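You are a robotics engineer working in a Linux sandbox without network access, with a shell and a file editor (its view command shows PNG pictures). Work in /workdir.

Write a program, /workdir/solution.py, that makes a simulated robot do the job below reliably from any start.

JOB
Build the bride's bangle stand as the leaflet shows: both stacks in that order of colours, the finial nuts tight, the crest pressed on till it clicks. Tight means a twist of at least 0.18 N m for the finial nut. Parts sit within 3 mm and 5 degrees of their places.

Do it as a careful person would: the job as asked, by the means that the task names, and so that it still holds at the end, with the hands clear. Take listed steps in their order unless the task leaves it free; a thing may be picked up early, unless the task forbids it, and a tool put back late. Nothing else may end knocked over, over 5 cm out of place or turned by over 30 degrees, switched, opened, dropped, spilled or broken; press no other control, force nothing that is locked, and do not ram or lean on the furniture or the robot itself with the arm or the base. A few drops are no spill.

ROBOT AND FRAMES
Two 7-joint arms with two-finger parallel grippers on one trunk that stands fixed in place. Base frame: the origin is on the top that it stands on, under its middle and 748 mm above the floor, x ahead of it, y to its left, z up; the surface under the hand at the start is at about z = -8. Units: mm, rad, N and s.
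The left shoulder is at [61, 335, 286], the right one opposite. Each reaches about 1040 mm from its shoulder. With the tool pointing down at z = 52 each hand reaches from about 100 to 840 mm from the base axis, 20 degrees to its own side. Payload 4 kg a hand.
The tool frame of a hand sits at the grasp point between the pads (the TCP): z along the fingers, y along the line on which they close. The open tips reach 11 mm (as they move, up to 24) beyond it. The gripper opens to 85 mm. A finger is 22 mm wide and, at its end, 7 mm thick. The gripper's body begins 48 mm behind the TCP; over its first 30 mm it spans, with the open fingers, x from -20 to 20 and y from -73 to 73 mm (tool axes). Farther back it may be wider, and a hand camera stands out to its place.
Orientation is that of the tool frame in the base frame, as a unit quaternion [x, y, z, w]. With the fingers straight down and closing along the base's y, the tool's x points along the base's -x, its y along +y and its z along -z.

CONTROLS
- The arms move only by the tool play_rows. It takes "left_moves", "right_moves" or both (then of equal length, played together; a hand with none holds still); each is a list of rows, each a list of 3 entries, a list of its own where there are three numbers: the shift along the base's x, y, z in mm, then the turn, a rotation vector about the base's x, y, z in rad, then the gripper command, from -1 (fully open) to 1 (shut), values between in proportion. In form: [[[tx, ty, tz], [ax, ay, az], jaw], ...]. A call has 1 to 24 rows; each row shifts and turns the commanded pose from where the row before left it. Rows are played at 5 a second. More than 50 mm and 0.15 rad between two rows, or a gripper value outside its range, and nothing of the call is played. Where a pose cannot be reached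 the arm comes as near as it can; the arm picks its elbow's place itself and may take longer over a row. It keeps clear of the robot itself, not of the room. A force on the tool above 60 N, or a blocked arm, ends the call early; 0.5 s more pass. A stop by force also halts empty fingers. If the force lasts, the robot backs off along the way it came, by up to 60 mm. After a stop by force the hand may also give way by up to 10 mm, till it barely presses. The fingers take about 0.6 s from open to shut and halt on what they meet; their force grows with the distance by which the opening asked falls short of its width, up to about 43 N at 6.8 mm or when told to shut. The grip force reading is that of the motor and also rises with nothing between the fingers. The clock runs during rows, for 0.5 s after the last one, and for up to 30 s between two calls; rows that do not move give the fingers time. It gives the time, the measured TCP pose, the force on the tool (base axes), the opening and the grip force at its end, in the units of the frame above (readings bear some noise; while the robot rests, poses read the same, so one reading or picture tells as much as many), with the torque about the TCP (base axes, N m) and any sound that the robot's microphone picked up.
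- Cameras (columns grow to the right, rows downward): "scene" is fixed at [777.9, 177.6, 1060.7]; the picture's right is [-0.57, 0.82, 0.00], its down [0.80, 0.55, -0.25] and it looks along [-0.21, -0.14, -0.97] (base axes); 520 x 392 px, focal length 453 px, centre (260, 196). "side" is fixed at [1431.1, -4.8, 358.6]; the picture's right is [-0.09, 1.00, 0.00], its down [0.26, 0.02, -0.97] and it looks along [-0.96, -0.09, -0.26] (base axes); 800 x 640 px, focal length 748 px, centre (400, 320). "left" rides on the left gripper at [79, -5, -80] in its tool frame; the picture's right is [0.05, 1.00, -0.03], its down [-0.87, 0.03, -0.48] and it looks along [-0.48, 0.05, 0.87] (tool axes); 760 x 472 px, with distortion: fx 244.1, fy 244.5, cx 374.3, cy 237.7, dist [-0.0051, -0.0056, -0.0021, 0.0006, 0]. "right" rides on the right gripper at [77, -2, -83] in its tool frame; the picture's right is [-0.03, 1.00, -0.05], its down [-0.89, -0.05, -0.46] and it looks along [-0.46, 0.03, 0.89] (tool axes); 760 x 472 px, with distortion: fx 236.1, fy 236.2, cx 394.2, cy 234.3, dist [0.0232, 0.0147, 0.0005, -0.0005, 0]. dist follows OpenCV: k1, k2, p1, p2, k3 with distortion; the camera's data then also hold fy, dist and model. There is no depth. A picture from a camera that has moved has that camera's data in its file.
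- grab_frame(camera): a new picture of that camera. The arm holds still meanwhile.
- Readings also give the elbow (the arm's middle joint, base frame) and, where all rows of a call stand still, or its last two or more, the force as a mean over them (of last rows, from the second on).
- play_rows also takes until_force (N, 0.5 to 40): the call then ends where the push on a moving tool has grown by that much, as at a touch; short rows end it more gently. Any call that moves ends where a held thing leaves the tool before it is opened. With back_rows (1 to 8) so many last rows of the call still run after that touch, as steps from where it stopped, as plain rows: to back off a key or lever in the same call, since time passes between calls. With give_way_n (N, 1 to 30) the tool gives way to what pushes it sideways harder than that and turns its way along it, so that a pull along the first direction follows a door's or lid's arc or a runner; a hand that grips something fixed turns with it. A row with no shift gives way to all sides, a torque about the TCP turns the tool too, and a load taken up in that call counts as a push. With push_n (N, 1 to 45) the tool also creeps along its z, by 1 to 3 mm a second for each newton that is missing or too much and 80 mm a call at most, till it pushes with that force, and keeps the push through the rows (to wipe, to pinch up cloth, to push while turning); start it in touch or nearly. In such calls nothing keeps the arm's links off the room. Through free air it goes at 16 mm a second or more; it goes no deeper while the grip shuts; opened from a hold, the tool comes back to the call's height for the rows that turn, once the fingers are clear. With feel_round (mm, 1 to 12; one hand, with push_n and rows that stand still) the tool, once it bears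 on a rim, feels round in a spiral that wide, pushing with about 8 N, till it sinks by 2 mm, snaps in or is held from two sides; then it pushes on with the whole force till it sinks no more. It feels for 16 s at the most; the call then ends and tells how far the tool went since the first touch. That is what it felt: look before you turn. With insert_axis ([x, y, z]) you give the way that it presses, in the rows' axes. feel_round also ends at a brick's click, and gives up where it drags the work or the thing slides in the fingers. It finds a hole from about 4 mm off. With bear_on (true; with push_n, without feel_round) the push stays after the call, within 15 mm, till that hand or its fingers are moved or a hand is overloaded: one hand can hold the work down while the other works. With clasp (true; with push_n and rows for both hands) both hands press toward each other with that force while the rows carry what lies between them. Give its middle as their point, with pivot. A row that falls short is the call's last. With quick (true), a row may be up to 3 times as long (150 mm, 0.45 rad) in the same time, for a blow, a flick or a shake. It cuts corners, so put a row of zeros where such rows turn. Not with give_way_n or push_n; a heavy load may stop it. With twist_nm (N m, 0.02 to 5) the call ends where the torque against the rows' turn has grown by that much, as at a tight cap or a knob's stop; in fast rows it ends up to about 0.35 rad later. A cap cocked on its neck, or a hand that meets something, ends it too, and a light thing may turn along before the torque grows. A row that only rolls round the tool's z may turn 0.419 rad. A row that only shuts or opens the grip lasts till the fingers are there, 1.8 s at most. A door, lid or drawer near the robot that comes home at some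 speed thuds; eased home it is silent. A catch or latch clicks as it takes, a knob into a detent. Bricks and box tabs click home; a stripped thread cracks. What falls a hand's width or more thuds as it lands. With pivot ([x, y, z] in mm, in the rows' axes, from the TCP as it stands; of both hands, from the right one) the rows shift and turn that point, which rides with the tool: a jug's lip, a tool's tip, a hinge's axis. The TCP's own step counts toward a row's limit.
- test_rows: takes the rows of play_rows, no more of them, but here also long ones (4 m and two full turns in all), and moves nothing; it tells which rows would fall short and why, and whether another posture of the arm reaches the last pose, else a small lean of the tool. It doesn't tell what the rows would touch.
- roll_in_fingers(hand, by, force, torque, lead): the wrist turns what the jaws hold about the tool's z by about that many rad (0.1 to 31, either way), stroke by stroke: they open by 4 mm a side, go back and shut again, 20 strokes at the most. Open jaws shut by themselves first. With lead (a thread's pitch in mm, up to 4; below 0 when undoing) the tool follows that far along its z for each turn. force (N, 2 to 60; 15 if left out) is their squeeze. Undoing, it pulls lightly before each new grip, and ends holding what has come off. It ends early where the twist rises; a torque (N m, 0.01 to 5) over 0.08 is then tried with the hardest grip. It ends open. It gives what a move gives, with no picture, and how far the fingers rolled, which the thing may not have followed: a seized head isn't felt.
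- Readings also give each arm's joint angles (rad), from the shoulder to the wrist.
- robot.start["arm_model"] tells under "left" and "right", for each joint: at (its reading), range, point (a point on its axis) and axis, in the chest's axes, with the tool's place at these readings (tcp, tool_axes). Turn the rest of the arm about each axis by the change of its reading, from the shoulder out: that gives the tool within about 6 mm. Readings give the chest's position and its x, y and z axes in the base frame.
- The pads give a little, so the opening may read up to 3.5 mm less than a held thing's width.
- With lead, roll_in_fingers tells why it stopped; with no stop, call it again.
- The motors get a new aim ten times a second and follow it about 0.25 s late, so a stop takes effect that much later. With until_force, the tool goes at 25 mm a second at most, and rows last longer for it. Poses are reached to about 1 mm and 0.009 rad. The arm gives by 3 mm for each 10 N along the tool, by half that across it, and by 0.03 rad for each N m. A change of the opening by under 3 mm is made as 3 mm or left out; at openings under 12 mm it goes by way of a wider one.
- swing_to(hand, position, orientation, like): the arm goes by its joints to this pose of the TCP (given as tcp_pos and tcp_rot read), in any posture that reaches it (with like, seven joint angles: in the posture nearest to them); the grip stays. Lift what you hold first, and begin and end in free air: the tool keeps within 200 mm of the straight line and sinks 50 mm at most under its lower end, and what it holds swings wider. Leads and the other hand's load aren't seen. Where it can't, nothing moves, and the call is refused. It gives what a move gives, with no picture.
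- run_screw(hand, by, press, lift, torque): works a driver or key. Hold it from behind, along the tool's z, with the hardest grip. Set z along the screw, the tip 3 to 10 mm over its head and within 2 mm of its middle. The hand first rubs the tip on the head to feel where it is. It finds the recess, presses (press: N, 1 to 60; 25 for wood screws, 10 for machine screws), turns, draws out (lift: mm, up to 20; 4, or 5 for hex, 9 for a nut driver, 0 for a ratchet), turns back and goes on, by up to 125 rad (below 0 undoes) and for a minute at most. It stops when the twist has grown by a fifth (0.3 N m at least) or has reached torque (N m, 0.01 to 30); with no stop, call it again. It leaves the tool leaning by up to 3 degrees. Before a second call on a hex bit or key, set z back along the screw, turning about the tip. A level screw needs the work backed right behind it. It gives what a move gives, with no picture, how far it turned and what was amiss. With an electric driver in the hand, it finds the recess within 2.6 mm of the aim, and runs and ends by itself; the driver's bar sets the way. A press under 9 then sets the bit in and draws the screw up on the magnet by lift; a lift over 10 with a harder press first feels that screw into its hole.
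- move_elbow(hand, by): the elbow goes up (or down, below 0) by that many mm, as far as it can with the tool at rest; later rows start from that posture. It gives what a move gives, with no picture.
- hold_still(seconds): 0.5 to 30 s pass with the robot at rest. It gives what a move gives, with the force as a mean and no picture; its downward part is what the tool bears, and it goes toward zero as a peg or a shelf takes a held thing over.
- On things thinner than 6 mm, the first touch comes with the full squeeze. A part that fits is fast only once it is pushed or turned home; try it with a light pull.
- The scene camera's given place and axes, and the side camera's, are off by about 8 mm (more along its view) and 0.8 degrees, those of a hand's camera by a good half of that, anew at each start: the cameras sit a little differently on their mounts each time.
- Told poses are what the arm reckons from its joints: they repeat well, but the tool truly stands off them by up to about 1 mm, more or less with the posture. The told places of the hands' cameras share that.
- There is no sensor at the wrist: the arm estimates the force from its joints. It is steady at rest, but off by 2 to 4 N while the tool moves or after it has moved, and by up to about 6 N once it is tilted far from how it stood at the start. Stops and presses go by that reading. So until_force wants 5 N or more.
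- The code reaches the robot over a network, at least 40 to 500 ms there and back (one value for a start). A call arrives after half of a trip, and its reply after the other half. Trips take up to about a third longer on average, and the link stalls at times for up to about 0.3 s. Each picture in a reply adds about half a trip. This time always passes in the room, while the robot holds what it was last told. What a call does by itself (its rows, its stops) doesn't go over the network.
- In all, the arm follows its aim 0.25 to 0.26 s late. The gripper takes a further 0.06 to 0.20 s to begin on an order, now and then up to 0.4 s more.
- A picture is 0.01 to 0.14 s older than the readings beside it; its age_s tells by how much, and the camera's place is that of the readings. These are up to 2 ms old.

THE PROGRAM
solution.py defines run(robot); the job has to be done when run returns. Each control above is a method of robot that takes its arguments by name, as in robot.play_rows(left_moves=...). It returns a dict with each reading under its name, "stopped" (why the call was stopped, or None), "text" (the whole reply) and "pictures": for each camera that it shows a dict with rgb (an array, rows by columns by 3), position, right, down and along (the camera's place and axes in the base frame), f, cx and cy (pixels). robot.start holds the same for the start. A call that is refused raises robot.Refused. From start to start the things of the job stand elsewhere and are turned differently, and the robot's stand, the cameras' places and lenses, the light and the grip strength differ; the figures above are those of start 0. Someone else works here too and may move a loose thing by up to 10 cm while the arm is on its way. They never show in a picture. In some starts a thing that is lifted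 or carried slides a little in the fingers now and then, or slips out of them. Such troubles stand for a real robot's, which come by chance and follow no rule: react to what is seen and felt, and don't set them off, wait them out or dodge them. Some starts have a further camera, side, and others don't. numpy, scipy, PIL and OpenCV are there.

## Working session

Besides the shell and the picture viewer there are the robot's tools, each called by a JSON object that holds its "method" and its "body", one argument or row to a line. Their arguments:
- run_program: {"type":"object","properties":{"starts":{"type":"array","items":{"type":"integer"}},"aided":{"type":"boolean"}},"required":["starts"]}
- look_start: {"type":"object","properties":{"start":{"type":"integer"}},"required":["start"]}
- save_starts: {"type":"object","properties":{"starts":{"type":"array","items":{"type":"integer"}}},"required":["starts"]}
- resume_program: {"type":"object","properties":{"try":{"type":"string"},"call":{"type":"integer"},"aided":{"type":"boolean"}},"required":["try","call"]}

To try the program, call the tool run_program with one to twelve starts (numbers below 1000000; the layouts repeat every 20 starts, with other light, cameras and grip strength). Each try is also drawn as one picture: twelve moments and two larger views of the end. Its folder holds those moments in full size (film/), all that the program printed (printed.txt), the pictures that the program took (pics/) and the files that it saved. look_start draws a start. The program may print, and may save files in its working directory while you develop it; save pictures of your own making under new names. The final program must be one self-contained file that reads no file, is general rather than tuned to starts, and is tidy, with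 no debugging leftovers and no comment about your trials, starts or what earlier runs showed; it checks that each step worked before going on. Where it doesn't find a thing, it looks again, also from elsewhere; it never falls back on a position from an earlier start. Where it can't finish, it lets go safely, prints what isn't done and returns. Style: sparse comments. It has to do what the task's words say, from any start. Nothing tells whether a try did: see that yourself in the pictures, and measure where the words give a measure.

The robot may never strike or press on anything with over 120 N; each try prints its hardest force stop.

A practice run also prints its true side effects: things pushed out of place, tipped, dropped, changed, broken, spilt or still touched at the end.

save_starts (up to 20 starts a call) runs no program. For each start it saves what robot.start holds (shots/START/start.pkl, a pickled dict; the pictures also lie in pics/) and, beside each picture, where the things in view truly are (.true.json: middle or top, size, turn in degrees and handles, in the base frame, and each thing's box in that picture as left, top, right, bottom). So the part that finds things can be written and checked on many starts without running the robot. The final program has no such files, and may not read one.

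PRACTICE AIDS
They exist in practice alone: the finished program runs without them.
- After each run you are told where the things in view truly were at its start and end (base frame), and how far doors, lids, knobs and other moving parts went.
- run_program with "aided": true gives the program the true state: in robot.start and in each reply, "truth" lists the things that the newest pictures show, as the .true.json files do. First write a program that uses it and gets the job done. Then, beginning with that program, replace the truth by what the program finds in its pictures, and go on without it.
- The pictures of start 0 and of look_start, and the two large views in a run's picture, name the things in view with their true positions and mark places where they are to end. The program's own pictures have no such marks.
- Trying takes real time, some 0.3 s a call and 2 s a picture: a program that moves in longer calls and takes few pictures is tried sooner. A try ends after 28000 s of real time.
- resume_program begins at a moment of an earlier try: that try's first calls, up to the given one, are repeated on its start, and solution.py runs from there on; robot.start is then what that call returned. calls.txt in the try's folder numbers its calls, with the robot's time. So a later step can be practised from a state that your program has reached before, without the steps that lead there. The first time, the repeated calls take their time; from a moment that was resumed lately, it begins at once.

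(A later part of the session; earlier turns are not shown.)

```bash
cd /workdir && cat rep.py; python3 rep.py 012_start43 545 590; python3 rep.py 012_start42 597 620
```

```text
# rep.py RUN lo hi : compact replies
import sys,re
run,lo,hi=sys.argv[1],int(sys.argv[2]),int(sys.argv[3])
for b in open(f'/workdir/runs/{run}/replies.txt').read().split('# ')[1:]:
    L=b.splitlines(); n=int(L[0].split()[0])
    if not lo<=n<=hi or 'grab_frame' in L[0] or ('test_rows' in L[0] and 'fall short' not in b): continue
    h='left' if "left" in L[0] else 'right'; o='right' if h=='left' else 'left'
    keep=[l.strip().replace(h+'_','') for l in L[1:] if not l.startswith((o,'chest')) and not any(k in l for k in ('_joint a','elbow:','tcp_rot','joints allow','mean force'))]
    print(re.sub(r'(\.\d\d)\d+',r'\1',L[0].replace('array','').replace('_moves','').replace('play_rows ','')),'=>',' '.join(keep)[:330])
545 {'left': (1, ([ 0.17, -0.04, -0.5 ]), np.float64(0.10))}  => t: 863.6 tcp_pos: [441.4, 84.5, 149.6] wrist_force: [-0.4, -1.5, -0.3] ft_torque: [0.24, -0.08, 0.07] width: 38.4 grip_force: 0.0
546 roll_in_fingers {'hand': 'left', 'by': 20.0, 'torque': 0.07, 'lead': 1.0}  => t: 923.4 tcp_pos: [440.9, 85.6, 147.6] wrist_force: [-1.2, 0.2, 0.7] ft_torque: [0.16, -0.23, 0.11] width: 38.1 grip_force: 0.0 fingers rolled: 11.868 strokes: 5
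547 {'left': (1, ([ 0.17, -0.94,  0.72]), np.float64(0.10))}  => t: 924.6 tcp_pos: [441.0, 84.9, 148.1] wrist_force: [-2.6, 0.2, 0.4] ft_torque: [0.08, -0.3, 0.07] width: 38.1 grip_force: 0.1
548 roll_in_fingers {'hand': 'left', 'by': 20.0, 'torque': 0.07, 'lead': 1.0}  => t: 984.9 tcp_pos: [440.7, 85.2, 146.2] wrist_force: [0.0, -0.1, -0.8] ft_torque: [0.13, 0.03, 0.05] width: 38.1 grip_force: 0.1 fingers rolled: 12.566 strokes: 5
549 {'left': (1, ([ 0.37, -0.54,  0.12]), np.float64(0.10))}  => t: 986.0 tcp_pos: [441.4, 84.4, 146.5] wrist_force: [0.0, 0.3, -0.9] ft_torque: [0.05, 0.0, 0.01] width: 38.1 grip_force: 0.0
550 roll_in_fingers {'hand': 'left', 'by': 20.0, 'torque': 0.07, 'lead': 1.0}  => t: 1050.7 tcp_pos: [441.5, 85.1, 144.1] wrist_force: [-1.6, 0.9, 0.2] ft_torque: [-0.01, -0.15, -0.07] width: 38.1 grip_force: 0.1 fingers rolled: 9.652 strokes: 6 stopped: the twist at the wrist rose to the torque asked for
551 {'left': (3, ([-0.43, -0.44,  1.3 ]), np.float64(0.10))}  => t: 1052.2 tcp_pos: [441.5, 85.1, 145.1] wrist_force: [-1.3, 1.0, 0.6] ft_torque: [0.01, -0.27, -0.15] width: 38.1 grip_force: 0.0
552 {'left': (1, ([-0.43, -0.44,  0.3 ]), np.float64(0.10))}  => t: 1053.2 tcp_pos: [441.3, 84.6, 145.7] wrist_force: [-1.4, 0.6, 0.4] ft_torque: [0.01, -0.31, -0.08] width: 38.1 grip_force: 0.0
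553 {'left': (4, ([-0.23,  0.06,  0.  ]), np.float64(0.10))}  => t: 1054.9 tcp_pos: [441.0, 84.3, 145.7] wrist_force: [-1.6, 1.0, 0.1] ft_torque: [-0.06, -0.31, -0.17] width: 38.1 grip_force: 0.1
554 {'left': (4, ([0.07, 0.36, 0.  ]), np.float64(0.10))}  => t: 1056.6 tcp_pos: [440.7, 85.2, 145.8] wrist_force: [-0.8, 1.5, -0.7] ft_torque: [-0.1, -0.16, -0.07] width: 38.1 grip_force: 0.1
555 {'left': (4, ([ 0.37, -0.54,  0.  ]), np.float64(0.10))}  => t: 1058.3 tcp_pos: [440.7, 84.2, 146.0] wrist_force: [0.2, 1.2, 0.0] ft_torque: [-0.08, 0.0, -0.07] width: 38.1 grip_force: 0.1
556 {'left': (1, ([0., 0., 0.]), 1.0)}  => t: 1059.6 tcp_pos: [440.8, 84.1, 146.1] wrist_force: [0.3, 1.5, 1.1] ft_torque: [-0.15, -0.03, -0.07] width: 24.8 grip_force: 39.1
557 {'left': (4, ([0.27, 0.56, 0.  ]), 1.0), 'push_n': 7}  => t: 1061.3 tcp_pos: [440.7, 84.1, 146.1] wrist_force: [-2.0, 1.8, 8.5] ft_torque: [-0.03, 0.06, -0.09] width: 24.8 grip_force: 38.4
558 {'left': (4, ([0.37, 0.56, 0.  ]), 1.0), 'push_n': 7}  => t: 1063.0 tcp_pos: [440.7, 84.2, 146.1] wrist_force: [-4.2, 0.9, 5.2] ft_torque: [-0.32, -0.41, -0.04] width: 24.8 grip_force: 38.9
559 {'left': (4, ([0.37, 0.46, 0.  ]), 1.0), 'push_n': 7}  => t: 1064.6 tcp_pos: [440.7, 84.3, 146.0] wrist_force: [-3.7, -2.6, 6.1] ft_torque: [0.15, -0.22, -0.03] width: 24.8 grip_force: 39.1
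560 {'left': (4, ([0.37, 0.36, 0.  ]), 1.0), 'push_n': 7}  => t: 1066.4 tcp_pos: [440.8, 84.4, 146.0] wrist_force: [-4.7, -0.8, 8.5] ft_torque: [-0.1, 0.02, 0.12] width: 24.8 grip_force: 38.5
561 {'left': (4, ([0.27, 0.26, 0.  ]), 1.0), 'push_n': 7}  => t: 1068.1 tcp_pos: [441.9, 85.8, 145.8] wrist_force: [-3.8, -0.6, 8.7] ft_torque: [0.25, 0.09, 0.21] width: 24.8 grip_force: 38.7
562 {'left': (4, ([-0.83, -1.14,  0.  ]), 1.0), 'push_n': 7}  => t: 1069.7 tcp_pos: [441.7, 85.7, 145.5] wrist_force: [-3.6, 3.9, 8.3] ft_torque: [0.03, -0.03, 0.26] width: 25.3 grip_force: 39.2
563 {'left': (4, ([-0.63, -1.04,  0.  ]), 1.0), 'push_n': 7}  => t: 1071.5 tcp_pos: [441.4, 85.3, 145.2] wrist_force: [-2.5, 1.9, 7.0] ft_torque: [0.28, -0.04, 0.09] width: 25.3 grip_force: 38.7
564 {'left': (4, ([-0.33, -0.64,  0.  ]), 1.0), 'push_n': 7}  => t: 1073.2 tcp_pos: [440.9, 85.1, 144.9] wrist_force: [-2.6, 3.7, 5.8] ft_torque: [0.14, -0.04, 0.14] width: 25.3 grip_force: 38.4
565 {'left': (4, ([ 0.17, -0.44,  0.  ]), 1.0), 'push_n': 7}  => t: 1075.1 tcp_pos: [440.4, 84.9, 144.7] wrist_force: [-4.2, 4.3, 8.2] ft_torque: [0.03, -0.13, 0.07] width: 25.3 grip_force: 38.7
566 {'left': (4, ([ 0.67, -0.24,  0.  ]), 1.0), 'push_n': 7}  => t: 1076.8 tcp_pos: [440.3, 85.0, 144.5] wrist_force: [-4.3, 5.8, 8.1] ft_torque: [-0.11, 0.08, -0.19] width: 24.8 grip_force: 38.8
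567 {'left': (4, ([ 0.77, -0.34,  0.  ]), 1.0), 'push_n': 7}  => t: 1078.5 tcp_pos: [441.8, 84.8, 144.4] wrist_force: [-4.2, 4.8, 6.4] ft_torque: [-0.03, 0.02, -0.03] width: 24.3 grip_force: 38.7
568 {'left': (4, ([-0.73, -0.14,  0.  ]), 1.0), 'push_n': 7}  => t: 1080.2 tcp_pos: [442.0, 84.3, 144.2] wrist_force: [-3.1, 4.8, 7.9] ft_torque: [-0.02, 0.07, 0.26] width: 24.8 grip_force: 39.1
569 {'left': (4, ([-0.93,  0.36,  0.  ]), 1.0), 'push_n': 7}  => t: 1081.9 tcp_pos: [441.3, 84.3, 144.0] wrist_force: [-1.0, 4.8, 5.9] ft_torque: [-0.15, -0.09, 0.29] width: 25.3 grip_force: 38.5
570 {'left': (4, ([-0.23,  0.36,  0.  ]), 1.0), 'push_n': 7}  => t: 1083.6 tcp_pos: [440.9, 84.5, 143.6] wrist_force: [-1.2, 5.0, 6.8] ft_torque: [-0.16, 0.0, 0.23] width: 25.3 grip_force: 39.0
571 {'left': (1, ([0., 0., 0.]), 0.10)}  => t: 1085.3 tcp_pos: [440.9, 84.5, 143.6] wrist_force: [-0.5, 2.7, -1.1] ft_torque: [-0.21, 0.05, -0.01] width: 38.4 grip_force: 0.1
572 {'left': (10, ([0.17, 0.16, 1.8 ]), 0.10)}  => t: 1088.2 tcp_pos: [440.6, 82.6, 142.0] wrist_force: [-0.2, -0.1, -0.2] ft_torque: [0.18, 0.0, -0.25] width: 38.4 grip_force: 0.0
573 {'left': (1, ([0.47, 2.06, 3.4 ]), 0.10)}  => t: 1089.3 tcp_pos: [441.3, 85.7, 145.1] wrist_force: [0.6, 0.7, 0.1] ft_torque: [0.02, -0.08, -0.22] width: 38.4 grip_force: 0.0
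574 {'left': (1, ([-0.23, -1.04,  0.3 ]), 0.10)}  => t: 1090.4 tcp_pos: [440.3, 84.3, 146.0] wrist_force: [0.9, 0.4, -0.1] ft_torque: [0.09, 0.07, -0.24] width: 38.4 grip_force: 0.1
575 {'left': (1, ([ 0.77,  0.36, -0.6 ]), 0.10)}  => t: 1091.4 tcp_pos: [441.4, 84.5, 145.0] wrist_force: [0.8, 0.1, 0.3] ft_torque: [0.09, 0.08, -0.16] width: 38.4 grip_force: 0.2
576 {'left': (4, ([-0.33,  0.16,  0.  ]), 0.10)}  => t: 1093.1 tcp_pos: [441.2, 84.9, 145.3] wrist_force: [0.1, 0.2, 0.6] ft_torque: [0.0, -0.09, -0.01] width: 38.4 grip_force: 0.0
577 {'left': (4, ([-0.13, -0.24,  0.  ]), 0.10)}  => t: 1094.8 tcp_pos: [441.2, 84.8, 145.3] wrist_force: [-1.1, 0.4, 0.6] ft_torque: [-0.06, -0.09, -0.09] width: 38.4 grip_force: 0.0
578 {'left': (4, ([-0.13, -0.14,  0.  ]), 0.10)}  => t: 1096.5 tcp_pos: [440.6, 84.6, 145.4] wrist_force: [-1.6, -0.2, 2.2] ft_torque: [0.11, -0.24, -0.15] width: 38.4 grip_force: 0.1
579 {'left': (1, ([0., 0., 0.]), 1.0)}  => t: 1098.0 tcp_pos: [442.1, 83.5, 145.9] wrist_force: [-0.4, -0.7, 2.6] ft_torque: [-0.19, -0.36, -0.01] width: 25.3 grip_force: 38.6
580 {'left': (4, ([-1.03,  1.16,  0.  ]), 1.0), 'push_n': 7}  => t: 1099.7 tcp_pos: [440.8, 83.9, 145.7] wrist_force: [0.4, -2.1, 7.8] ft_torque: [0.05, -0.11, 0.24] width: 25.3 grip_force: 38.9
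581 {'left': (4, ([0.27, 0.76, 0.  ]), 1.0), 'push_n': 7}  => t: 1101.4 tcp_pos: [441.1, 84.4, 145.7] wrist_force: [0.5, -4.4, 4.5] ft_torque: [0.22, -0.32, 0.15] width: 25.3 grip_force: 38.9
582 {'left': (4, ([-0.03,  0.26,  0.  ]), 1.0), 'push_n': 7}  => t: 1103.0 tcp_pos: [441.4, 84.9, 145.5] wrist_force: [0.0, -3.3, 5.8] ft_torque: [0.18, -0.3, 0.01] width: 25.3 grip_force: 39.2
583 {'left': (4, ([-0.33, -0.24,  0.  ]), 1.0), 'push_n': 7}  => t: 1104.7 tcp_pos: [441.7, 85.4, 145.1] wrist_force: [1.8, -1.6, 7.7] ft_torque: [0.14, -0.17, -0.06] width: 24.8 grip_force: 39.0
584 {'left': (4, ([-0.63, -0.74,  0.  ]), 1.0), 'push_n': 7}  => t: 1106.3 tcp_pos: [441.5, 85.1, 144.9] wrist_force: [2.0, 0.5, 5.5] ft_torque: [-0.18, -0.26, 0.03] width: 24.3 grip_force: 38.3
585 {'left': (4, ([-0.43, -0.44,  0.  ]), 1.0), 'push_n': 7}  => t: 1108.0 tcp_pos: [439.9, 84.6, 144.9] wrist_force: [-0.6, 0.3, 8.2] ft_torque: [0.16, -0.09, 0.36] width: 24.8 grip_force: 39.5
586 {'left': (4, ([1.17, 0.06, 0.  ]), 1.0), 'push_n': 7}  => t: 1109.7 tcp_pos: [440.0, 84.7, 144.6] wrist_force: [-1.5, -1.0, 7.2] ft_torque: [0.1, -0.16, 0.5] width: 25.3 grip_force: 38.9
587 {'left': (4, ([ 1.07, -0.04,  0.  ]), 1.0), 'push_n': 7}  => t: 1111.4 tcp_pos: [440.4, 84.8, 144.4] wrist_force: [-1.5, -0.9, 8.1] ft_torque: [0.23, -0.16, 0.35] width: 25.3 grip_force: 38.8
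588 {'left': (1, ([0., 0., 0.]), 0.10)}  => t: 1113.5 tcp_pos: [440.3, 84.7, 144.1] wrist_force: [-0.2, -0.3, 1.6] ft_torque: [0.23, -0.19, 0.07] width: 38.4 grip_force: 0.1
589 {'left': (3, ([ 0.  ,  0.  , 51.24]), 0.10)}  => t: 1115.2 tcp_pos: [440.8, 85.0, 193.3] wrist_force: [0.0, -1.0, 0.4] ft_torque: [0.31, -0.09, -0.14] width: 38.4 grip_force: 0.1
590 {'left': (2, ([ 31.74, -58.95,  -6.33]), -0.41)}  => t: 1116.5 tcp_pos: [472.0, 26.0, 186.0] wrist_force: [0.3, -0.6, 1.3] ft_torque: [0.06, 0.24, -0.1] width: 60.5 grip_force: 0.1
597 roll_in_fingers {'hand': 'right', 'by': 20.0, 'torque': 0.07, 'lead': 1.0}  => t: 997.6 tcp_pos: [547.9, -120.1, 145.4] wrist_force: [-0.2, 0.1, -0.7] ft_torque: [0.01, -0.05, -0.06] width: 37.3 grip_force: 0.2 fingers rolled: 17.104 strokes: 6
598 {'right': (1, ([-0.56,  1.03,  1.27]), np.float64(0.11))}  => t: 998.8 tcp_pos: [547.2, -119.2, 146.3] wrist_force: [0.0, -0.3, -0.8] ft_torque: [0.09, 0.01, -0.08] width: 37.3 grip_force: 0.1
599 roll_in_fingers {'hand': 'right', 'by': 20.0, 'torque': 0.07, 'lead': 1.0}  => t: 1062.5 tcp_pos: [547.5, -120.1, 143.6] wrist_force: [1.0, -0.6, -0.6] ft_torque: [0.19, 0.12, 0.04] width: 37.6 grip_force: 0.0 fingers rolled: 12.566 strokes: 5
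600 {'right': (1, ([-0.16,  1.03,  1.07]), np.float64(0.11))}  => t: 1063.6 tcp_pos: [547.0, -119.1, 144.5] wrist_force: [0.8, -0.5, -0.7] ft_torque: [0.25, 0.01, -0.02] width: 37.6 grip_force: 0.1
601 roll_in_fingers {'hand': 'right', 'by': 20.0, 'torque': 0.07, 'lead': 1.0}  => t: 1100.7 tcp_pos: [547.8, -119.4, 143.8] wrist_force: [1.2, 0.5, -1.3] ft_torque: [-0.07, 0.13, 0.13] width: 37.6 grip_force: 0.0 fingers rolled: 3.142 strokes: 4 stopped: the twist at the wrist rose to the torque asked for
602 {'right': (11, ([-0.46,  0.33,  0.8 ]), np.float64(0.11))}  => t: 1103.7 tcp_pos: [547.3, -119.7, 145.0] wrist_force: [1.5, -0.2, -0.9] ft_torque: [0.13, 0.15, -0.08] width: 37.6 grip_force: 0.1
603 {'right': (1, ([ 0.04,  0.63, -0.4 ]), np.float64(0.11))}  => t: 1104.8 tcp_pos: [548.1, -118.3, 144.7] wrist_force: [1.2, -0.1, -0.6] ft_torque: [0.1, 0.15, 0.04] width: 37.6 grip_force: 0.0
604 {'right': (1, ([-0.76, -0.77, -0.1 ]), np.float64(0.11))}  => t: 1105.8 tcp_pos: [546.6, -119.9, 144.4] wrist_force: [1.6, 0.2, -0.4] ft_torque: [0.08, 0.3, 0.06] width: 37.6 grip_force: 0.1
605 {'right': (1, ([0.74, 0.83, 0.2 ]), np.float64(0.11))}  => t: 1106.9 tcp_pos: [547.6, -118.6, 144.5] wrist_force: [0.6, 0.4, -0.4] ft_torque: [0.03, 0.1, 0.11] width: 37.6 grip_force: 0.2
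606 {'right': (1, ([-0.26, -0.47,  0.1 ]), np.float64(0.11))}  => t: 1107.9 tcp_pos: [547.8, -119.4, 144.3] wrist_force: [1.1, -0.1, -0.6] ft_torque: [0.05, 0.12, 0.12] width: 37.6 grip_force: 0.0
607 {'right': (4, ([-0.46,  0.33,  0.  ]), np.float64(0.11))}  => t: 1109.6 tcp_pos: [547.4, -119.0, 144.6] wrist_force: [1.0, -0.3, -0.1] ft_torque: [0.2, 0.0, -0.02] width: 37.6 grip_force: 0.0
608 {'right': (4, ([-0.06, -0.07,  0.  ]), np.float64(0.11))}  => t: 1111.2 tcp_pos: [547.0, -119.0, 145.1] wrist_force: [0.1, -0.1, -0.1] ft_torque: [0.21, -0.06, 0.04] width: 37.6 grip_force: 0.2
609 {'right': (4, ([ 0.34, -0.07,  0.  ]), np.float64(0.11))}  => t: 1112.9 tcp_pos: [547.0, -119.4, 144.7] wrist_force: [0.0, 0.0, -0.1] ft_torque: [0.18, -0.02, 0.09] width: 37.6 grip_force: 0.1
610 {'right': (1, ([0., 0., 0.]), 1.0)}  => t: 1114.1 tcp_pos: [547.5, -119.5, 144.8] wrist_force: [0.5, -2.3, 0.7] ft_torque: [0.2, 0.09, 0.09] width: 24.8 grip_force: 39.4
611 {'right': (4, ([-0.16,  0.43,  0.  ]), 1.0), 'push_n': 7}  => t: 1115.8 tcp_pos: [547.5, -119.4, 144.7] wrist_force: [-1.5, -4.7, 7.7] ft_torque: [0.22, 0.05, 0.19] width: 24.8 grip_force: 39.8
612 {'right': (4, ([-0.16,  0.33,  0.  ]), 1.0), 'push_n': 7}  => t: 1117.4 tcp_pos: [547.5, -119.0, 144.5] wrist_force: [-0.3, -3.8, 6.1] ft_torque: [0.11, -0.07, 0.06] width: 24.8 grip_force: 40.2
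613 {'right': (4, ([-0.16, -0.07,  0.  ]), 1.0), 'push_n': 7}  => t: 1119.0 tcp_pos: [547.8, -118.4, 144.7] wrist_force: [0.8, -4.2, 6.5] ft_torque: [0.22, -0.13, 0.17] width: 24.8 grip_force: 40.1
614 {'right': (4, ([-0.46, -0.67,  0.  ]), 1.0), 'push_n': 7}  => t: 1120.7 tcp_pos: [548.1, -118.1, 144.5] wrist_force: [2.2, -1.8, 6.5] ft_torque: [0.11, -0.08, 0.05] width: 24.4 grip_force: 39.8
615 {'right': (4, ([-0.76, -0.97,  0.  ]), 1.0), 'push_n': 7}  => t: 1122.3 tcp_pos: [548.1, -118.2, 144.3] wrist_force: [3.1, -1.2, 6.3] ft_torque: [0.16, -0.11, 0.29] width: 24.1 grip_force: 39.9
616 {'right': (4, ([-0.76, -0.87,  0.  ]), 1.0), 'push_n': 7}  => t: 1124.0 tcp_pos: [548.0, -118.5, 144.2] wrist_force: [4.1, 0.3, 6.9] ft_torque: [0.2, 0.05, 0.34] width: 24.1 grip_force: 39.6
617 {'right': (4, ([-0.66, -0.57,  0.  ]), 1.0), 'push_n': 7}  => t: 1125.6 tcp_pos: [547.8, -118.9, 144.0] wrist_force: [3.7, -0.2, 8.7] ft_torque: [0.3, 0.06, 0.35] width: 24.4 grip_force: 39.8
618 {'right': (4, ([-0.46, -0.17,  0.  ]), 1.0), 'push_n': 7}  => t: 1127.3 tcp_pos: [547.4, -119.3, 143.9] wrist_force: [4.3, -1.4, 7.3] ft_torque: [0.29, -0.02, 0.44] width: 24.4 grip_force: 40.0
619 {'right': (1, ([0., 0., 0.]), 0.11)}  => t: 1129.1 tcp_pos: [547.4, -119.3, 143.8] wrist_force: [0.2, -1.0, -0.3] ft_torque: [0.21, 0.05, 0.06] width: 37.6 grip_force: 0.2
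620 {'right': (3, ([ 0.  ,  0.  , 50.12]), 0.11)}  => t: 1130.7 tcp_pos: [543.8, -121.3, 188.7] wrist_force: [0.2, 0.0, -1.7] ft_torque: [0.18, -0.02, -0.16] width: 37.6 grip_force: 0.0
```

```bash
cd /workdir && cat src/f_scene.py
```

```text
# ---------------------------------------------------------------- finding things

class Plan:
    """Several views merged into one from straight above, sharp at one level."""

    def __init__(self, views, level, low, high, step, tall=()):
        self.low, self.step, self.level = np.array(low, float), step, level
        self.eye = np.array([450.0, 0.0, 1e5])
        x, y = np.meshgrid(np.arange(low[0], high[0], 4 * step), np.arange(low[1], high[1], 4 * step))
        coarse = np.stack([x + 1.5 * step, y + 1.5 * step, np.full_like(x, level)], -1)
        total, weight = 0.0, 1e-12
        for view in views:
            clear = view.open.copy()
            for thing in tall:
                for solid in thing.body.solids:
                    view.blot(clear, apply(thing.T, solid.corners()))
            fade = np.minimum(cv2.distanceTransform(np.pad(clear[1:-1, 1:-1], 1), cv2.DIST_L2, 3) / 25, 1) ** 3
            distance = norm(coarse - view.eye)
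            worth = ((view.eye[2] - level) / distance) ** 10 * (300 / distance) ** 3
            maps = cv2.resize(np.dstack([view.project(coarse), worth]).astype(np.float32), None, fx=4, fy=4)
            colours, seen = view.sample(maps[..., :2], np.dstack([np.log(view.rgb + np.float32(10)), fade]))
            share = (colours[..., 3] * seen * maps[..., 2])[..., None]
            total, weight = total + share * (colours[..., :3] - view.cast), weight + share
        self.rgb = np.clip(np.exp(total / weight) - 10, 0, 255).astype(np.float32)
        self.open = cv2.erode((weight[..., 0] > 1e-5).astype(np.uint8), np.ones((5, 5)))
        self.evidence = None

    def project(self, points):
        return (np.asarray(points)[..., :2] - self.low) / self.step

    def sample(self, pixels, image=None):
        return None, np.ones(pixels.shape[:2], bool)

    def place(self, pixels):
        return np.asarray(pixels) * self.step + self.low

    def footprint(self, things, margin):
        mask = np.zeros(self.open.shape, np.uint8)
        for thing in things:
            for solid in thing.body.solids:
                hull = cv2.convexHull(np.round(self.project(apply(thing.T, solid.corners()))).astype(np.int32))
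                if thing.kind not in COLOURS:
                    cv2.fillConvexPoly(mask, hull, 1)
                cv2.polylines(mask, [hull], True, 1, max(1, round(2 * margin / self.step)))
        return mask > 0

    def outside(self, corners):
        return cv2.fillConvexPoly(np.ones_like(self.open), np.round(self.project(corners)).astype(np.int32), 0) > 0

    def sweep(self, body, turns, likely, count, least):
        """The poses, best first, at which the outline of the body shows; likely weighs the places."""
        if self.evidence is None:
            t = structure(self)
            self.evidence = []
            for nx, ny, _ in circle(16)[:8] @ turn(EZ, 11.25):
                across = np.maximum(t @ np.float32([nx * nx, 2 * nx * ny, ny * ny]), 0)
                evidence = edge_evidence(np.sqrt(across), across / (t[..., 0] + t[..., 2] + 1e-6)) * self.open
                self.evidence.append(np.pad(cv2.GaussianBlur(evidence, (0, 0), 0.7), 130))
        rows, columns = self.open.shape
        best, which = np.zeros((rows, columns), np.float32), np.zeros((rows, columns), int)
        middle = (body.bounds.low + body.bounds.high) / 2
        for k, R in enumerate(turns):
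            thing = Thing("", body, pose(np.append(self.low, 0) - R @ middle, R))
            points, runs, lengths = outline(thing, self, most=int(np.clip(1.5 * thing.reach, 36, 140)))
            pixels, normals = on_picture(self, thing.T, points, runs)
            bins = np.round(np.arctan2(normals[:, 1], normals[:, 0]) * 8 / np.pi).astype(int) % 8
            score = np.zeros_like(best)
            for (u, v), b, length in zip(np.round(pixels).astype(int) + 130, bins, lengths):
                cv2.scaleAdd(self.evidence[b][v:v + rows, u:u + columns], float(length), score, score)
            which[score > best] = k
            np.maximum(best, score, best)
        best *= likely
        poses = []
        while len(poses) < count and best.max() > least:
            v, u = np.unravel_index(best.argmax(), best.shape)
            R = turns[which[v, u]]
            poses.append(pose(np.append(self.place((u, v)), self.level) - R @ middle, R))
            cv2.circle(best, (int(u), int(v)), round(15 / self.step), 0, -1)
        return poses


def hues(rgb, cast=0.0):
    """Log ratios of red to green and of green to blue, and log brightness."""
    c = np.log(np.asarray(rgb, np.float32) + 10) - cast
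    return np.stack([c[..., 0] - c[..., 1], c[..., 1] - c[..., 2], c[..., 1]], -1)


def from_felt(h):
    return (h - hues(FELT)) * np.float32([1, 1, 0.3])


def is_velvet(h):
    return (h[..., 1] < -0.14) & (h[..., 0] - h[..., 1] > 0.3)


def surface_hues(thing, views, others=()):
    """Hues of points spread over the thing's visible faces."""
    edges, found = thing.body.edges, [np.zeros((0, 3))]
    edges = edges[::len(edges) // 400 + 1]
    for view in views:
        sight = unit(apply(inv(thing.T), view.eye) - edges[:, :3])
        points = edges[np.sum((edges[:, 6:9] + edges[:, 9:12]) * sight, 1) > 0.3]
        points = apply(thing.T, points[:, :3] - 0.6 * (points[:, 6:9] + points[:, 9:12]))
        for other in in_the_way(thing, [view], others):
            points = points[~hidden(points, view.eye, other, 3.0)]
        if len(points):
            colours, seen = view.sample(view.project(points)[None])
            found.append(hues(colours[seen], view.cast))
    return np.concatenate(found)


def colour_name(h):
    """The bangle colour that most of the hues speak for, and their share."""
    warm, yellow = h[:, 0], h[:, 1]
    red = (warm > 0.4) & (warm > yellow + 0.1)
    green = (warm < -0.15) & (yellow > 0.05)
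    gold = (yellow > 0.42) & (warm > 0.12) & ~red
    white = ~(red | green | gold) & (h[:, 2] > 4.5)
    shares = np.sum([gold, red, 0.7 * white, green], 1) / max(len(h), 1)
    return COLOURS[shares.argmax()], shares.max()


def best_views(point, views, count, tall=()):
    """The nearest views that show the point, from unlike directions."""
    around = point + np.vstack([12 * circle(6), np.zeros(3)])
    worth = {}
    for view in views:
        shown = view.sample(view.project(around)[None])[1][0]
        for thing in tall if shown.any() else ():
            shown &= ~hidden(around, view.eye, thing, 3.0)
        if shown.sum() >= 3:
            worth[view] = shown.mean() ** 2 / norm(view.eye - point) ** 2
    chosen = []
    while worth and len(chosen) < count:
        view = max(worth, key=worth.get)
        if len(chosen) > 1 and norm(view.eye - point) > 1.9 * norm(chosen[0].eye - point):
            break
        chosen.append(view)
        worth = {v: w * min(1, 0.3 + angle(v.eye - point, view.eye - point) / 25) for v, w in worth.items() if v is not view}
    return chosen


def best_rectangle(worth, near, half):
    """The rectangle of about that size that holds the most worth: middle, turn and half sides, in pixels."""
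    def upright(middle, degrees, reach):
        R = turn(EZ, degrees)[:2, :2]
        return R, cv2.warpAffine(worth, np.column_stack([R, middle - R @ [reach, reach]]), (2 * reach + 1,) * 2,
                                 flags=cv2.INTER_LINEAR | cv2.WARP_INVERSE_MAP)

    def rough(degrees):
        reach = int(4.2 * half.max())
        R, image = upright(near, degrees, reach)
        inner, outer = (cv2.boxFilter(image, -1, tuple((k * half).astype(int)), normalize=False) for k in (2, 2.3))
        _, best, _, at = cv2.minMaxLoc(2 * inner - outer)
        return best, near + R @ (np.array(at) - reach), degrees

    def fine(middle, degrees):
        reach = int(1.2 * half.max())
        R, image = upright(middle, degrees, reach)
        at = np.arange(-reach, reach + 1)
        total, ends = 0.0, []
        for h, rows in zip(half, (image, image.T)):
            gain = np.cumsum(rows[abs(at) < 0.9 * half.min()].sum(0))
            ends.append([np.argmax(np.where(abs(sign * at - h) < 0.27 * h, sign * gain, -np.inf)) for sign in (-1, 1)])
            total += np.diff(gain[ends[-1]])[0]
        return total, middle + R @ (at[ends].mean(1) + 0.5), degrees, np.ptp(at[ends], axis=1) / 2

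    _, middle, degrees = max(map(rough, range(0, 180, 4)), key=lambda found: found[0])
    return max((fine(middle, degrees + more) for more in span(6, 0.3)), key=lambda found: found[0])[1:]


def colour_cast(views, felt):
    """A camera's colour cast, from spots of felt."""
    seen = []
    for view in views:
        colours, shown = view.sample(view.project(felt)[None])
        seen.append(colours[shown & (unit(view.eye - felt)[:, 2] > 0.65)])
    return np.float32(np.log((np.median(np.concatenate(seen), 0) + 10) / (FELT + 10)))


def grid(*axes):
    return np.array(list(itertools.product(*axes)), float)


def span(half, step):
    return np.arange(-(half // step), half // step + 1) * step


def search(thing, views, turns, shifts, others=(), pivot=None, doubt=0.0):
    """Puts the thing where it matches best, of all turns about its middle (or the pivot) and all shifts.

    Doubt is what a millimetre of displacement counts against a match.
    """
    others = in_the_way(thing, views, others)
    start, pivot, best = thing.T, thing.middle if pivot is None else pivot, (-np.inf, None)
    for R in turns:
        thing.T = swung(start, R, pivot)
        scores = match(thing, views, shifts, others, most=60) - doubt * (norm(shifts) + 20 * norm(rotvec(R)))
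        if scores.max() > best[0]:
            best = scores.max(), shifted(thing.T, shifts[scores.argmax()])
    thing.quality, thing.T = best


def yaws(step, end=360, first=np.eye(3)):
    return [turn(EZ, a) @ first for a in np.arange(0, end, step)]


AREA = np.array([-40.0, -740.0]), np.array([980.0, 740.0])
FELT = np.array([76.0, 76.0, 83.0])
ICON_HUES = {"gold": (0.21, 0.37), "red": (0.5, -0.04), "white": (0.05, 0.1), "green": (-0.21, 0.17)}
UPRIGHT = [np.eye(3)]
LYING = turn(EX, 90)
HALF_TURN = pose(R=turn(EZ, 180))
LOOSE = COLOURS + ("roll", "bar", "nut", "crest")
WANTED = {"roll": 2, "ring": 12, "bar": 1, "crest": 1, "holder": 1, "nut": 2}
FREEDOM = {"bar": FREE, "crest": FREE, "holder": SHIFT, "base": LEVEL}
LEAST_QUALITY = {"ring": 0.36, "roll": 0.4, "bar": 0.3, "crest": 0.3, "holder": 0.35, "nut": 0.33, "base": 0.3}
GOOD_QUALITY = {"ring": 0.6, "roll": 0.55, "bar": 0.42, "crest": 0.45, "holder": 0.5, "nut": 0.5}
RESTING = {"ring": [(19, UPRIGHT)], "bar": [(25, yaws(3, 180))], "crest": [(13, yaws(12, first=turn(EX, 97)))],
           "holder": [(13, UPRIGHT)], "nut": [(19, yaws(20, first=LYING)), (19, UPRIGHT)]}


def family(kind):
    return "ring" if kind in COLOURS else kind


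class Scene:
    """What is known of the table and the things on it."""

    def __init__(self, shoulders):
        self.table = Thing("table", Body(Box((-2000, -2000, -200), (2000, 2000, 0))), pose((0, 0, -5)))
        self.things = [self.table] + make_fixtures(shoulders)
        self.base = self.leaflet = self.top = self.wood = self.bar_rests = None
        self.fitted, self.missing = [], []
        self.resize(1.02)

    @property
    def level(self):
        return self.table.p[2]

    def resize(self, size):
        self.size, self.kit = size, make_kit(size)
        for thing in self.things:
            thing.body = self.kit.get(thing.kind, thing.body)

    def of(self, *kinds):
        return [thing for thing in self.things if thing.kind in kinds or family(thing.kind) in kinds]

    def loose(self, *kinds):
        return [thing for thing in self.of(*kinds) if thing not in self.fitted]

    def mislay(self, thing):
        self.things.remove(thing)
        self.fitted = [part for part in self.fitted if part is not thing]
        self.missing.append(thing)

    def screens(self):
        return self.of("leaflet", "robot", "roll")

    def views_of(self, thing, views, count=4):
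        return best_views(thing.middle, views, count, [t for t in self.screens() if t is not thing])

    def ground(self, point):
        """Height of the table, tray or base plate under the point."""
        for thing, height in [(self.base, PLATE_TOP * self.size)] + [(tray, TRAY_HEIGHT) for tray in self.of("tray")]:
            if thing and thing.distance(np.array([[point[0], point[1], self.level + 0.6 * height]]))[0] < 0:
                return self.level + height
        return self.level

    def patrol(self):
        """Spots all over the work area, in the order of a walk."""
        spots = [apply(tray.T, 0.8 * corner) for tray in self.of("tray") for corner in tray.body.solids[0].rims[0]]
        spots += [self.base.p + way * unit(self.leaflet.axis * [1, 1, 0]) for way in (-110, 130)]
        walk = [self.base.p]
        while spots:
            walk.append(spots.pop(norm(np.array(spots) - walk[-1]).argmin()))
        return walk[1:]

    def free_spots(self, thing, radius):
        """Flat and empty places on the trays or between them, the roomiest and nearest first."""
        spots = np.concatenate([apply(tray.T, grid(span(190, 15), span(190, 15), [0])) for tray in self.of("tray")])
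        hull = cv2.convexHull(np.float32([apply(t.T, t.body.bounds.corners())[:, :2] for t in self.of("tray")]).reshape(-1, 2))
        spots = spots[polygon_distance(hull[:, 0], spots) < -radius - 12]
        edge = np.min([polygon_distance(apply(t.T, t.body.solids[0].rims[0])[:, :2], spots) for t in self.of("tray")], 0)
        spots[:, 2] = self.level + TRAY_HEIGHT * (edge < 0)
        others = [t for t in self.things if t is not thing and t.kind not in GROUND]
        room = np.minimum(clearance(spots[:, None] + np.outer([5, 30], EZ), 0.0, others, 90.0), 2 * abs(edge) - radius)
        room = np.minimum(room, norm((spots - self.bar_rests)[:, :2]) - 85) - radius
        worth = np.minimum(room, 55) - 0.06 * norm(spots - self.base.p) - 0.04 * norm(spots - [480, 0, 0])
        chosen = []
        for k in np.argsort(-worth):
            if room[k] > 12 and len(chosen) < 4 and all(norm(spots[k] - spot) > 90 for spot in chosen):
                chosen.append(spots[k])
        return chosen

    def find_leaflet(self, views, points):
        points = points[(points[:, 2] > 25) & (points[:, 2] < 275) & (norm(points[:, :2] - [300, 0]) < 600)]
        normals = np.array([R[:, 2] for R in yaws(0.5, first=turn(EY, LEAFLET_SLOPE))])
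        votes = np.array([np.histogram(points @ n, np.arange(-900, 901, 2))[0] for n in normals], float)
        votes = ndimage.gaussian_filter(votes, 1.0)
        k, offset = np.unravel_index(votes.argmax(), votes.shape)
        normal, points = normals[k], points[abs(points @ normals[k] - (2 * offset - 899)) < 4]
        if len(points) < 12:
            raise Trouble("the leaflet is not in sight")
        for limit in (2.5, 1.5):
            middle = points.mean(0)
            along = np.cross(EZ, normal)
            normal = unit(normal - along * np.polyfit((points - middle) @ along, (points - middle) @ normal, 1)[0])
< truncated lines 309-310 >
...cross(EZ, normal))
        T = shifted(T, T[:3, 1] * (self.level + LEAFLET_MIDDLE - T[2, 3]) / T[2, 1])
        views = best_views(T[:3, 3], [view for view in views if unit(view.eye - T[:3, 3]) @ normal > 0.35], 8)
        across = apply(inv(T), points)[:, 0]
        shifts = grid(span(12, 1.2), span(15, 1.2), [0]) @ T[:3, :3].T
        tried = []
        for size in (0.975, 1.0, 1.025):
            sheet = make_sheet(size)
            for x in span(216, 24):
                if np.mean(abs(across - x) < LEAFLET_HALF[0] + 15) > 0.93:
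                    tried.append((size, Thing("leaflet", sheet, T @ pose(x * EX), berth=3.0)))
                    search(tried[-1][1], views[:5], UPRIGHT, shifts)
        if not tried:
            raise Trouble("the leaflet is not in sight")
        size, leaflet = max(tried, key=lambda trial: trial[1].quality)
        for _ in range(2):
            size *= fit(leaflet, views, SIZED, stiffness=[0.02, 0.02, 0.3, 100, 50, 300, 1])
            leaflet.body = make_sheet(size)
        log("leaflet", leaflet.p, leaflet.axis, size, leaflet.quality, len(points)) #DEV
        self.leaflet = leaflet
        self.things += [leaflet, make_easel(leaflet, self.level)]

    def icon_places(self):
        return apply(self.leaflet.T, np.insert(LEAFLET_ICONS, 2, 0, 1) * self.leaflet.body.bounds.high[0] / LEAFLET_HALF[0])

    def read_icon(self, place, views):
        """The colour of the bangle that the leaflet shows at that place, or None."""
        axes = self.leaflet.T[:3, :3].T
        patch = place + grid(span(8, 0.5), span(4.5, 0.5), [0]) @ axes
        paper = place + grid(np.arange(-48, -22, 2), span(5, 1), [0]) @ axes
        facing = [view for view in views if angle(view.eye - place, axes[2]) < 60 and norm(view.eye - place) < 360]
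        for view in best_views(place, facing, 3):
            (icon, seen), (white, shown) = (view.sample(view.project(points)[None]) for points in (patch, paper))
            if seen.all() and shown.all():
                white = np.median(white[0], 0)
                h = hues(icon[0], view.cast if white.max() > 248 else np.log(white + 10))
                warm, yellow, _ = np.median(h[h[:, 2] < np.percentile(h[:, 2], 55)], 0)
                log("icon", np.array([warm, yellow]), white, norm(view.eye - place)) #DEV
                return min(ICON_HUES, key=lambda name: norm(np.subtract(ICON_HUES[name], (warm, yellow))))
        return None

    def felt_spots(self, views):
        """Places where the trays' felt shows inside bangles."""
        plan = Plan(views, self.level + 19, *AREA, 2.0, self.screens())
        rings = plan.sweep(self.kit["red"], UPRIGHT, ~plan.footprint(self.of("leaflet", "robot"), 20), 9, 0.2)
        if len(rings) < 3:
            raise Trouble("the bangles are not in sight")
        return np.concatenate([T[:3, 3] - 11 * EZ + 8 * circle(6) for T in rings])

    def locate_base(self, views, low=AREA[0], high=AREA[1]):
        plan = Plan(views, self.level + 18, low, high, 2.0, [t for t in self.screens() if t not in self.fitted])
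        free = ~plan.footprint(self.of("leaflet", "easel", "robot"), 30)
        found = [Thing("base", self.kit["base"], T, berth=1.0) for T in plan.sweep(self.kit["base"], yaws(3, 180), free, 3, 0.1)]
        for base in found:
            base.T[2, 3] = self.level
            search(base, self.views_of(base, views, 6) or views, [turn(EZ, a) for a in span(3, 1)],
                   grid(span(5, 1.25), span(5, 1.25), [0] if self.base else span(9, 3)))
        if not found:
            raise Trouble("the stand's base is not in sight")
        return max(found, key=lambda base: base.quality)

    def move_base(self, T):
        for thing in self.fitted:
            thing.T = T @ inv(self.base.T) @ thing.T
        self.base.T = T

    def follow_base(self, views, guess=None):
        """Refits the base with all that is on it; False if the views do not show it there."""
        before = self.base.T
        if guess:
            self.move_base(min(guess.T, guess.T @ HALF_TURN, key=lambda T: gap(T, before)[1]))
        others = [thing for thing in self.things if thing is not self.base]
        trial = Thing("base", self.base.body, self.base.T)
        search(trial, views, [turn(EZ, a) for a in span(4.5, 1.5)], grid(span(6, 1), span(6, 1), [0]), others)
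        fit(trial, views, LEVEL, others, (3, 2, 1.5), (0.02, 0.02, 1.0, 0.02))
        log("   base", trial.quality, trial.p - before[:3, 3], gap(trial.T, before)[1]) #DEV
        found = trial.quality > LEAST_QUALITY["base"]
        self.move_base(trial.T if found else before)
        return found

    def measure_base(self, views):
        """Takes the kit's size and the table's height from the base."""
        for _ in range(3):
            self.resize(self.size * fit(self.base, views, SIZED[[0, 1, 2, 5, 6]], self.things))
        self.table.T = pose(self.base.p * EZ)
        for thing in self.of("tray", "easel"):
            thing.T[2, 3] = self.level

    def woodiness(self, h):
        """Where the hues lie from felt (0) to table top (1), and whether they are like either."""
        h = from_felt(h)
        share = h @ self.wood / (self.wood @ self.wood)
        return share, norm(h - share[..., None] * self.wood) < 0.16 + 0.3 * np.maximum(-h[..., 2], 0)

    def clutter(self, points, views):
        """Which points on the ground show something else than felt or table top in all views."""
        plain, shown = False, False
        for view in views:
            colours, seen = view.sample(view.project(points))
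            plain, shown = plain | (seen & self.woodiness(hues(colours, view.cast))[1]), shown | seen
        return shown & ~plain

    def find_trays(self, plan):
        """Finds both trays as felt amid wood, and outlines the table top."""
        h = cv2.GaussianBlur(hues(plan.rgb), (0, 0), 0.7)
        beside = from_felt(h[plan.footprint([self.base], 70) & ~plan.footprint([self.base], 20) & (plan.open > 0)])
        self.wood = np.median(beside[norm(beside) > 0.2], 0)
        share, plain = self.woodiness(h)
        plain &= plan.open > 0
        felt = np.float32(np.clip((0.4 - share) / 0.25, -1, 1) * plain)
        labels, _ = ndimage.label(ndimage.binary_opening(plain & (share > 0.7), iterations=5))
        top = np.isin(labels, labels[plan.footprint([self.base], 250) & (labels > 0)])
        for _ in range(2):
            middle, degrees, half = best_rectangle(felt, plan.project(self.base.p), TRAY_HALF * self.size / plan.step)
            T = pose(np.append(plan.place(middle), self.level), turn(EZ, degrees))
            tray = Thing("tray", Body(Prism(rectangle(*half * plan.step + 4.5), 0, TRAY_HEIGHT)), T)
            inside = plan.footprint([tray], 1)
            log("tray", T[:2, 3], degrees, half * plan.step / self.size, felt[inside].mean()) #DEV
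            if felt[inside].mean() > 0.3:
                self.things.append(tray)
            felt[inside] = -1
        top |= plan.footprint(self.of("tray", "base"), 40)
        self.top = plan.place(cv2.convexHull(np.argwhere(top)[:, ::-1].astype(np.int32))[:, 0])

    def roll_guesses(self, views, low, high):
        cells = np.stack(np.meshgrid(np.arange(low[0], high[0], 9.0), np.arange(low[1], high[1], 9.0),
                                     self.level + np.arange(8, 125, 9.0), indexing="ij"), -1)
        votes, count = 0.0, 0.0
        for view in views:
            velvet = is_velvet(hues(cv2.blur(view.rgb, (3, 3)), view.cast)).astype(np.float32)
            velvet, seen = view.sample(view.project(cells.reshape(len(cells), -1, 3)), velvet)
            weight = seen / norm(cells.reshape(len(cells), -1, 3) - view.eye) ** 4
            votes, count = votes + np.stack([velvet * weight, velvet * seen]), count + weight
        solid = ((votes[0] > 0.62 * count) & (votes[1] > 1.5)).reshape(cells.shape[:3])
        for roll in self.of("roll"):
            solid[solid] = roll.distance(cells[solid]) > 10
        labels, _ = ndimage.label(solid)
        sizes = np.bincount(labels.ravel())[1:]
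        for k in np.argsort(-sizes)[:4]:
            if sizes[k] > 30:
                yield pose(cells[labels == k + 1].mean(0))

    def examine(self, kind, T, views):
        """Fits a thing of the kind near a guessed pose; None if the pictures do not bear it out."""
        thing = Thing(kind, self.kit["red" if kind == "ring" else kind], T)
        views = self.views_of(thing, views)
        if len(views) < 2:
            return None
        step = max(0.8, norm(views[0].eye - thing.p) / 300)
        near = grid(span(3.5, step), span(3.5, step), span(9, 2 * step))
        if kind == "roll":
            turns = UPRIGHT + [R for tilt in (45, 67, 90) for R in yaws(15, 180 if tilt == 90 else 360, turn(EX, tilt))]
            search(thing, views[:3], turns, grid(span(9, 3), span(9, 3), span(16, 4)))
            search(thing, views, [rotmat(thing.T[:3, :3] @ w) for w in grid(span(0.15, 0.075), span(0.15, 0.075), [0])], near)
        elif kind in ("nut", "crest"):
            tips = span(0.25, 0.25) if abs(thing.axis[2]) < 0.5 else [0]
            turns = [rotmat(thing.T[:3, :3] @ w) for w in grid(tips, [0], tips if kind == "crest" else [0])]
            search(thing, views, yaws(20 if kind == "nut" else 180) if len(tips) > 1 else UPRIGHT, near)
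            search(thing, views, turns, near)
        else:
            search(thing, views, UPRIGHT, near, self.things)
        if kind == "ring":
            fit(thing, views, ROUND, self.things, (3, 2.5, 2))
            thing.kind = colour_name(surface_hues(thing, views, self.things))[0]
            thing.body = self.kit[thing.kind]
        self.refit(thing, views, (3, 2.5, 2, 1.5))
        return thing if self.plausible(thing, views) else None

    def refit(self, thing, views, reaches):
        """Fits the thing freely, and takes it to stand level if that suits the views as well."""
        fit(thing, views, FREEDOM.get(thing.kind, ROUND), self.things, reaches)
        if abs(thing.axis[2]) > 0.95:
            free = thing.quality, thing.T
            thing.T = swung(thing.T, turn_onto(thing.axis, thing.axis * EZ), thing.middle)
            fit(thing, views, LEVEL if thing.kind in ("bar", "crest") else SHIFT, self.things, (2, 1.5))
            if thing.quality < free[0] - 0.025:
                thing.quality, thing.T = free

    def overlaps(self, thing):
        solid = [other for other in self.things if other is not thing and other.kind not in GROUND]
        ring = thing.kind in COLOURS
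        inner = thing.middle + (apply(thing.T, thing.body.skin) - thing.middle) * (1.0 if ring else 0.6)
        twins = [t for t in self.of(family(thing.kind)) if t is not thing and abs(t.middle[2] - thing.middle[2]) < 9]
        return (np.mean(clearance(inner[:, None], 0.0, solid, 5.0) < 0) > 0.2
                or any(norm(t.middle - thing.middle) < (45 if ring else 15) for t in twins))

    def looks_right(self, thing, views):
        kind = family(thing.kind)
        h = surface_hues(thing, views, self.things)
        log("  seen", thing.kind, thing.middle, thing.axis, "q", thing.quality, "foot", apply(thing.T, thing.body.skin)[:, 2].min() - self.level, np.median(h, 0) if len(h) else 0, colour_name(h)[1], len(views)) #DEV
        if thing.quality < LEAST_QUALITY[kind] or len(h) < 10:
            return False
        warm, yellow, _ = np.median(h, 0)
        if kind == "ring":
            name, share = colour_name(h)
            return name == thing.kind and share > 0.25
        if kind == "roll":
            return is_velvet(h).mean() > 0.5
        if kind in ("nut", "crest"):
            return yellow > 0.25 and yellow > warm
        return warm > 0.12 and yellow < warm + (0.4 if kind == "bar" else 0.1)

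    def plausible(self, thing, views):
        foot = apply(thing.T, thing.body.skin)[:, 2].min() - self.level
        return self.looks_right(thing, views) and -4 < foot < 30 and not self.overlaps(thing)

    def guesses(self, kind, views, plans, low, high, step):
        if kind == "roll":
            return list(self.roll_guesses(views, low, high))
        poses = []
        for height, turns in RESTING[kind]:
            if height not in plans:
                plans.clear()
                plans[height] = Plan(views, self.level + height, low, high, step, self.screens())
            plan = plans[height]
            likely = ~plan.footprint([t for t in self.things if t.kind not in GROUND], 3) * (1 - 0.4 * plan.outside(self.top))
            if kind in ("nut", "crest"):
                h = hues(plan.rgb)
                brass = (h[..., 1] > 0.2) & (h[..., 1] > h[..., 0]) & (norm(from_felt(h) - self.wood) > 0.12)
                likely *= 0.7 + 0.8 * cv2.GaussianBlur(np.float32(brass), (0, 0), 6 / step)
            count = max(WANTED[kind] - len(self.of(kind)), 1) + 2
            poses += plan.sweep(self.kit["red" if kind == "ring" else kind], turns, likely, count, 0.2)
        return poses

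    def scan(self, views, kinds, low=AREA[0], high=AREA[1], step=1.5, hints=()):
        """Looks for things of the kinds that are not yet accounted for."""
        plans = {}
        for kind in (kind for kind in WANTED if kind in kinds):
            poses = [hint.T for hint in hints if family(hint.kind) == kind] + self.guesses(kind, views, plans, low, high, step)
            found = [thing for thing in (self.examine(kind, T, views) for T in poses) if thing]
            for thing in sorted(found, key=lambda thing: -thing.quality):
                if (len(self.of(kind)) < WANTED[kind] or thing.quality > GOOD_QUALITY[kind]) and not self.overlaps(thing):
                    self.things.append(thing)

    def update(self, views, centre):
        """Refits the loose things round the centre, and looks for those that are not where they were."""
        doubtful = []
        for thing in self.loose(*WANTED):
            seen = self.views_of(thing, views) if norm(thing.middle - centre) < 65 + thing.reach else []
            if len(seen) > 1:
                self.refit(thing, seen, (4, 3, 2, 1.5))
                if not self.looks_right(thing, seen) or thing.quality < GOOD_QUALITY[family(thing.kind)]:
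                    self.things.remove(thing)
                    doubtful.append(thing)
        self.missing += self.recover(doubtful, views, centre, 180)

    def recover(self, lost, views, centre, reach):
        """Looks for lost things round the centre, and returns those that it does not find."""
        known = len(self.things)
        self.scan(views, [family(thing.kind) for thing in lost], centre[:2] - reach, centre[:2] + reach, 1.2, lost)
        lost = list(lost)
        for found in self.things[known:]:
            alike = [thing for thing in lost if thing.kind == found.kind]
            if alike:
                lost.remove(min(alike, key=lambda thing: norm(thing.middle - found.middle)))
        return lost
```

```bash
cd /workdir && for r in runs/007* runs/008* runs/009* runs/010*; do echo $r; python3 rep.py $(basename $r) 0 9999 | grep -E "roll_in|twist_nm" | cut -c1-420; done
```

```text
runs/007_start22
321 roll_in_fingers {'hand': 'right', 'by': 20, 'force': 15, 'torque': 0.25, 'lead': 1.25}  => t: 448.6 tcp_pos: [448.8, -92.9, 147.3] wrist_force: [-2.7, 1.7, 1.6] ft_torque: [-0.27, -0.27, -0.06] width: 38.1 grip_force: 0.1 fingers rolled: 14.661 strokes: 6
323 roll_in_fingers {'hand': 'right', 'by': 20, 'force': 15, 'torque': 0.25, 'lead': 1.25}  => t: 507.9 tcp_pos: [447.7, -92.9, 145.8] wrist_force: [-1.3, 0.7, -1.2] ft_torque: [-0.09, -0.09, -0.04] width: 38.1 grip_force: 0.1 fingers rolled: 12.566 strokes: 5
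325 roll_in_fingers {'hand': 'right', 'by': 20, 'force': 15, 'torque': 0.25, 'lead': 1.25}  => t: 547.9 tcp_pos: [448.4, -92.9, 144.8] wrist_force: [-1.4, -0.1, -0.6] ft_torque: [0.05, -0.21, -0.05] width: 37.2 grip_force: 0.0 fingers rolled: 5.812 strokes: 4 stopped: the twist at the wrist rose to the torque asked for
runs/008_start22
318 {'right': (23, ([ 0.24,  0.06, -0.6 ]), 0.60), 'twist_nm': 0.12}  => t: 387.8 tcp_pos: [448.0, -93.2, 149.0] wrist_force: [-2.8, 4.6, -2.4] ft_torque: [-0.34, -0.05, 0.0] width: 24.8 grip_force: 43.7 right hand out of reach, approached as far as the arm can: row 18 (row 18: joint 6, 7 at its end (1 is at the shoulder); short by 1.0 mm and 0.07 rad)
323 {'right': (23, ([ 0.74, -0.44, -0.6 ]), 0.50), 'twist_nm': 0.12}  => t: 398.5 tcp_pos: [448.3, -92.2, 148.9] wrist_force: [-2.9, -0.2, -1.7] ft_torque: [-0.02, -0.2, 0.01] width: 24.8 grip_force: 17.9 stopped in row 14 (right hand): the torque grew by the amount asked; the commanded pose is now the measured one
runs/009_start22
runs/010_start22
321 roll_in_fingers {'hand': 'right', 'by': 20, 'force': 15, 'torque': 0.07, 'lead': 1.0}  => t: 451.6 tcp_pos: [449.2, -93.6, 146.9] wrist_force: [-1.1, 0.6, -0.5] ft_torque: [-0.01, -0.06, -0.08] width: 37.5 grip_force: 0.1 fingers rolled: 14.835 strokes: 6
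323 roll_in_fingers {'hand': 'right', 'by': 20, 'force': 15, 'torque': 0.07, 'lead': 1.0}  => t: 519.1 tcp_pos: [448.3, -92.9, 144.3] wrist_force: [-1.2, 2.5, -0.4] ft_torque: [-0.28, -0.15, 0.06] width: 37.5 grip_force: 0.0 fingers rolled: 12.566 strokes: 5
325 roll_in_fingers {'hand': 'right', 'by': 20, 'force': 15, 'torque': 0.07, 'lead': 1.0}  => t: 562.3 tcp_pos: [447.4, -93.4, 143.0] wrist_force: [-0.9, 2.0, -0.7] ft_torque: [-0.38, -0.03, -0.05] width: 37.5 grip_force: 0.0 fingers rolled: 5.323 strokes: 4 stopped: the twist at the wrist rose to the torque asked for
```

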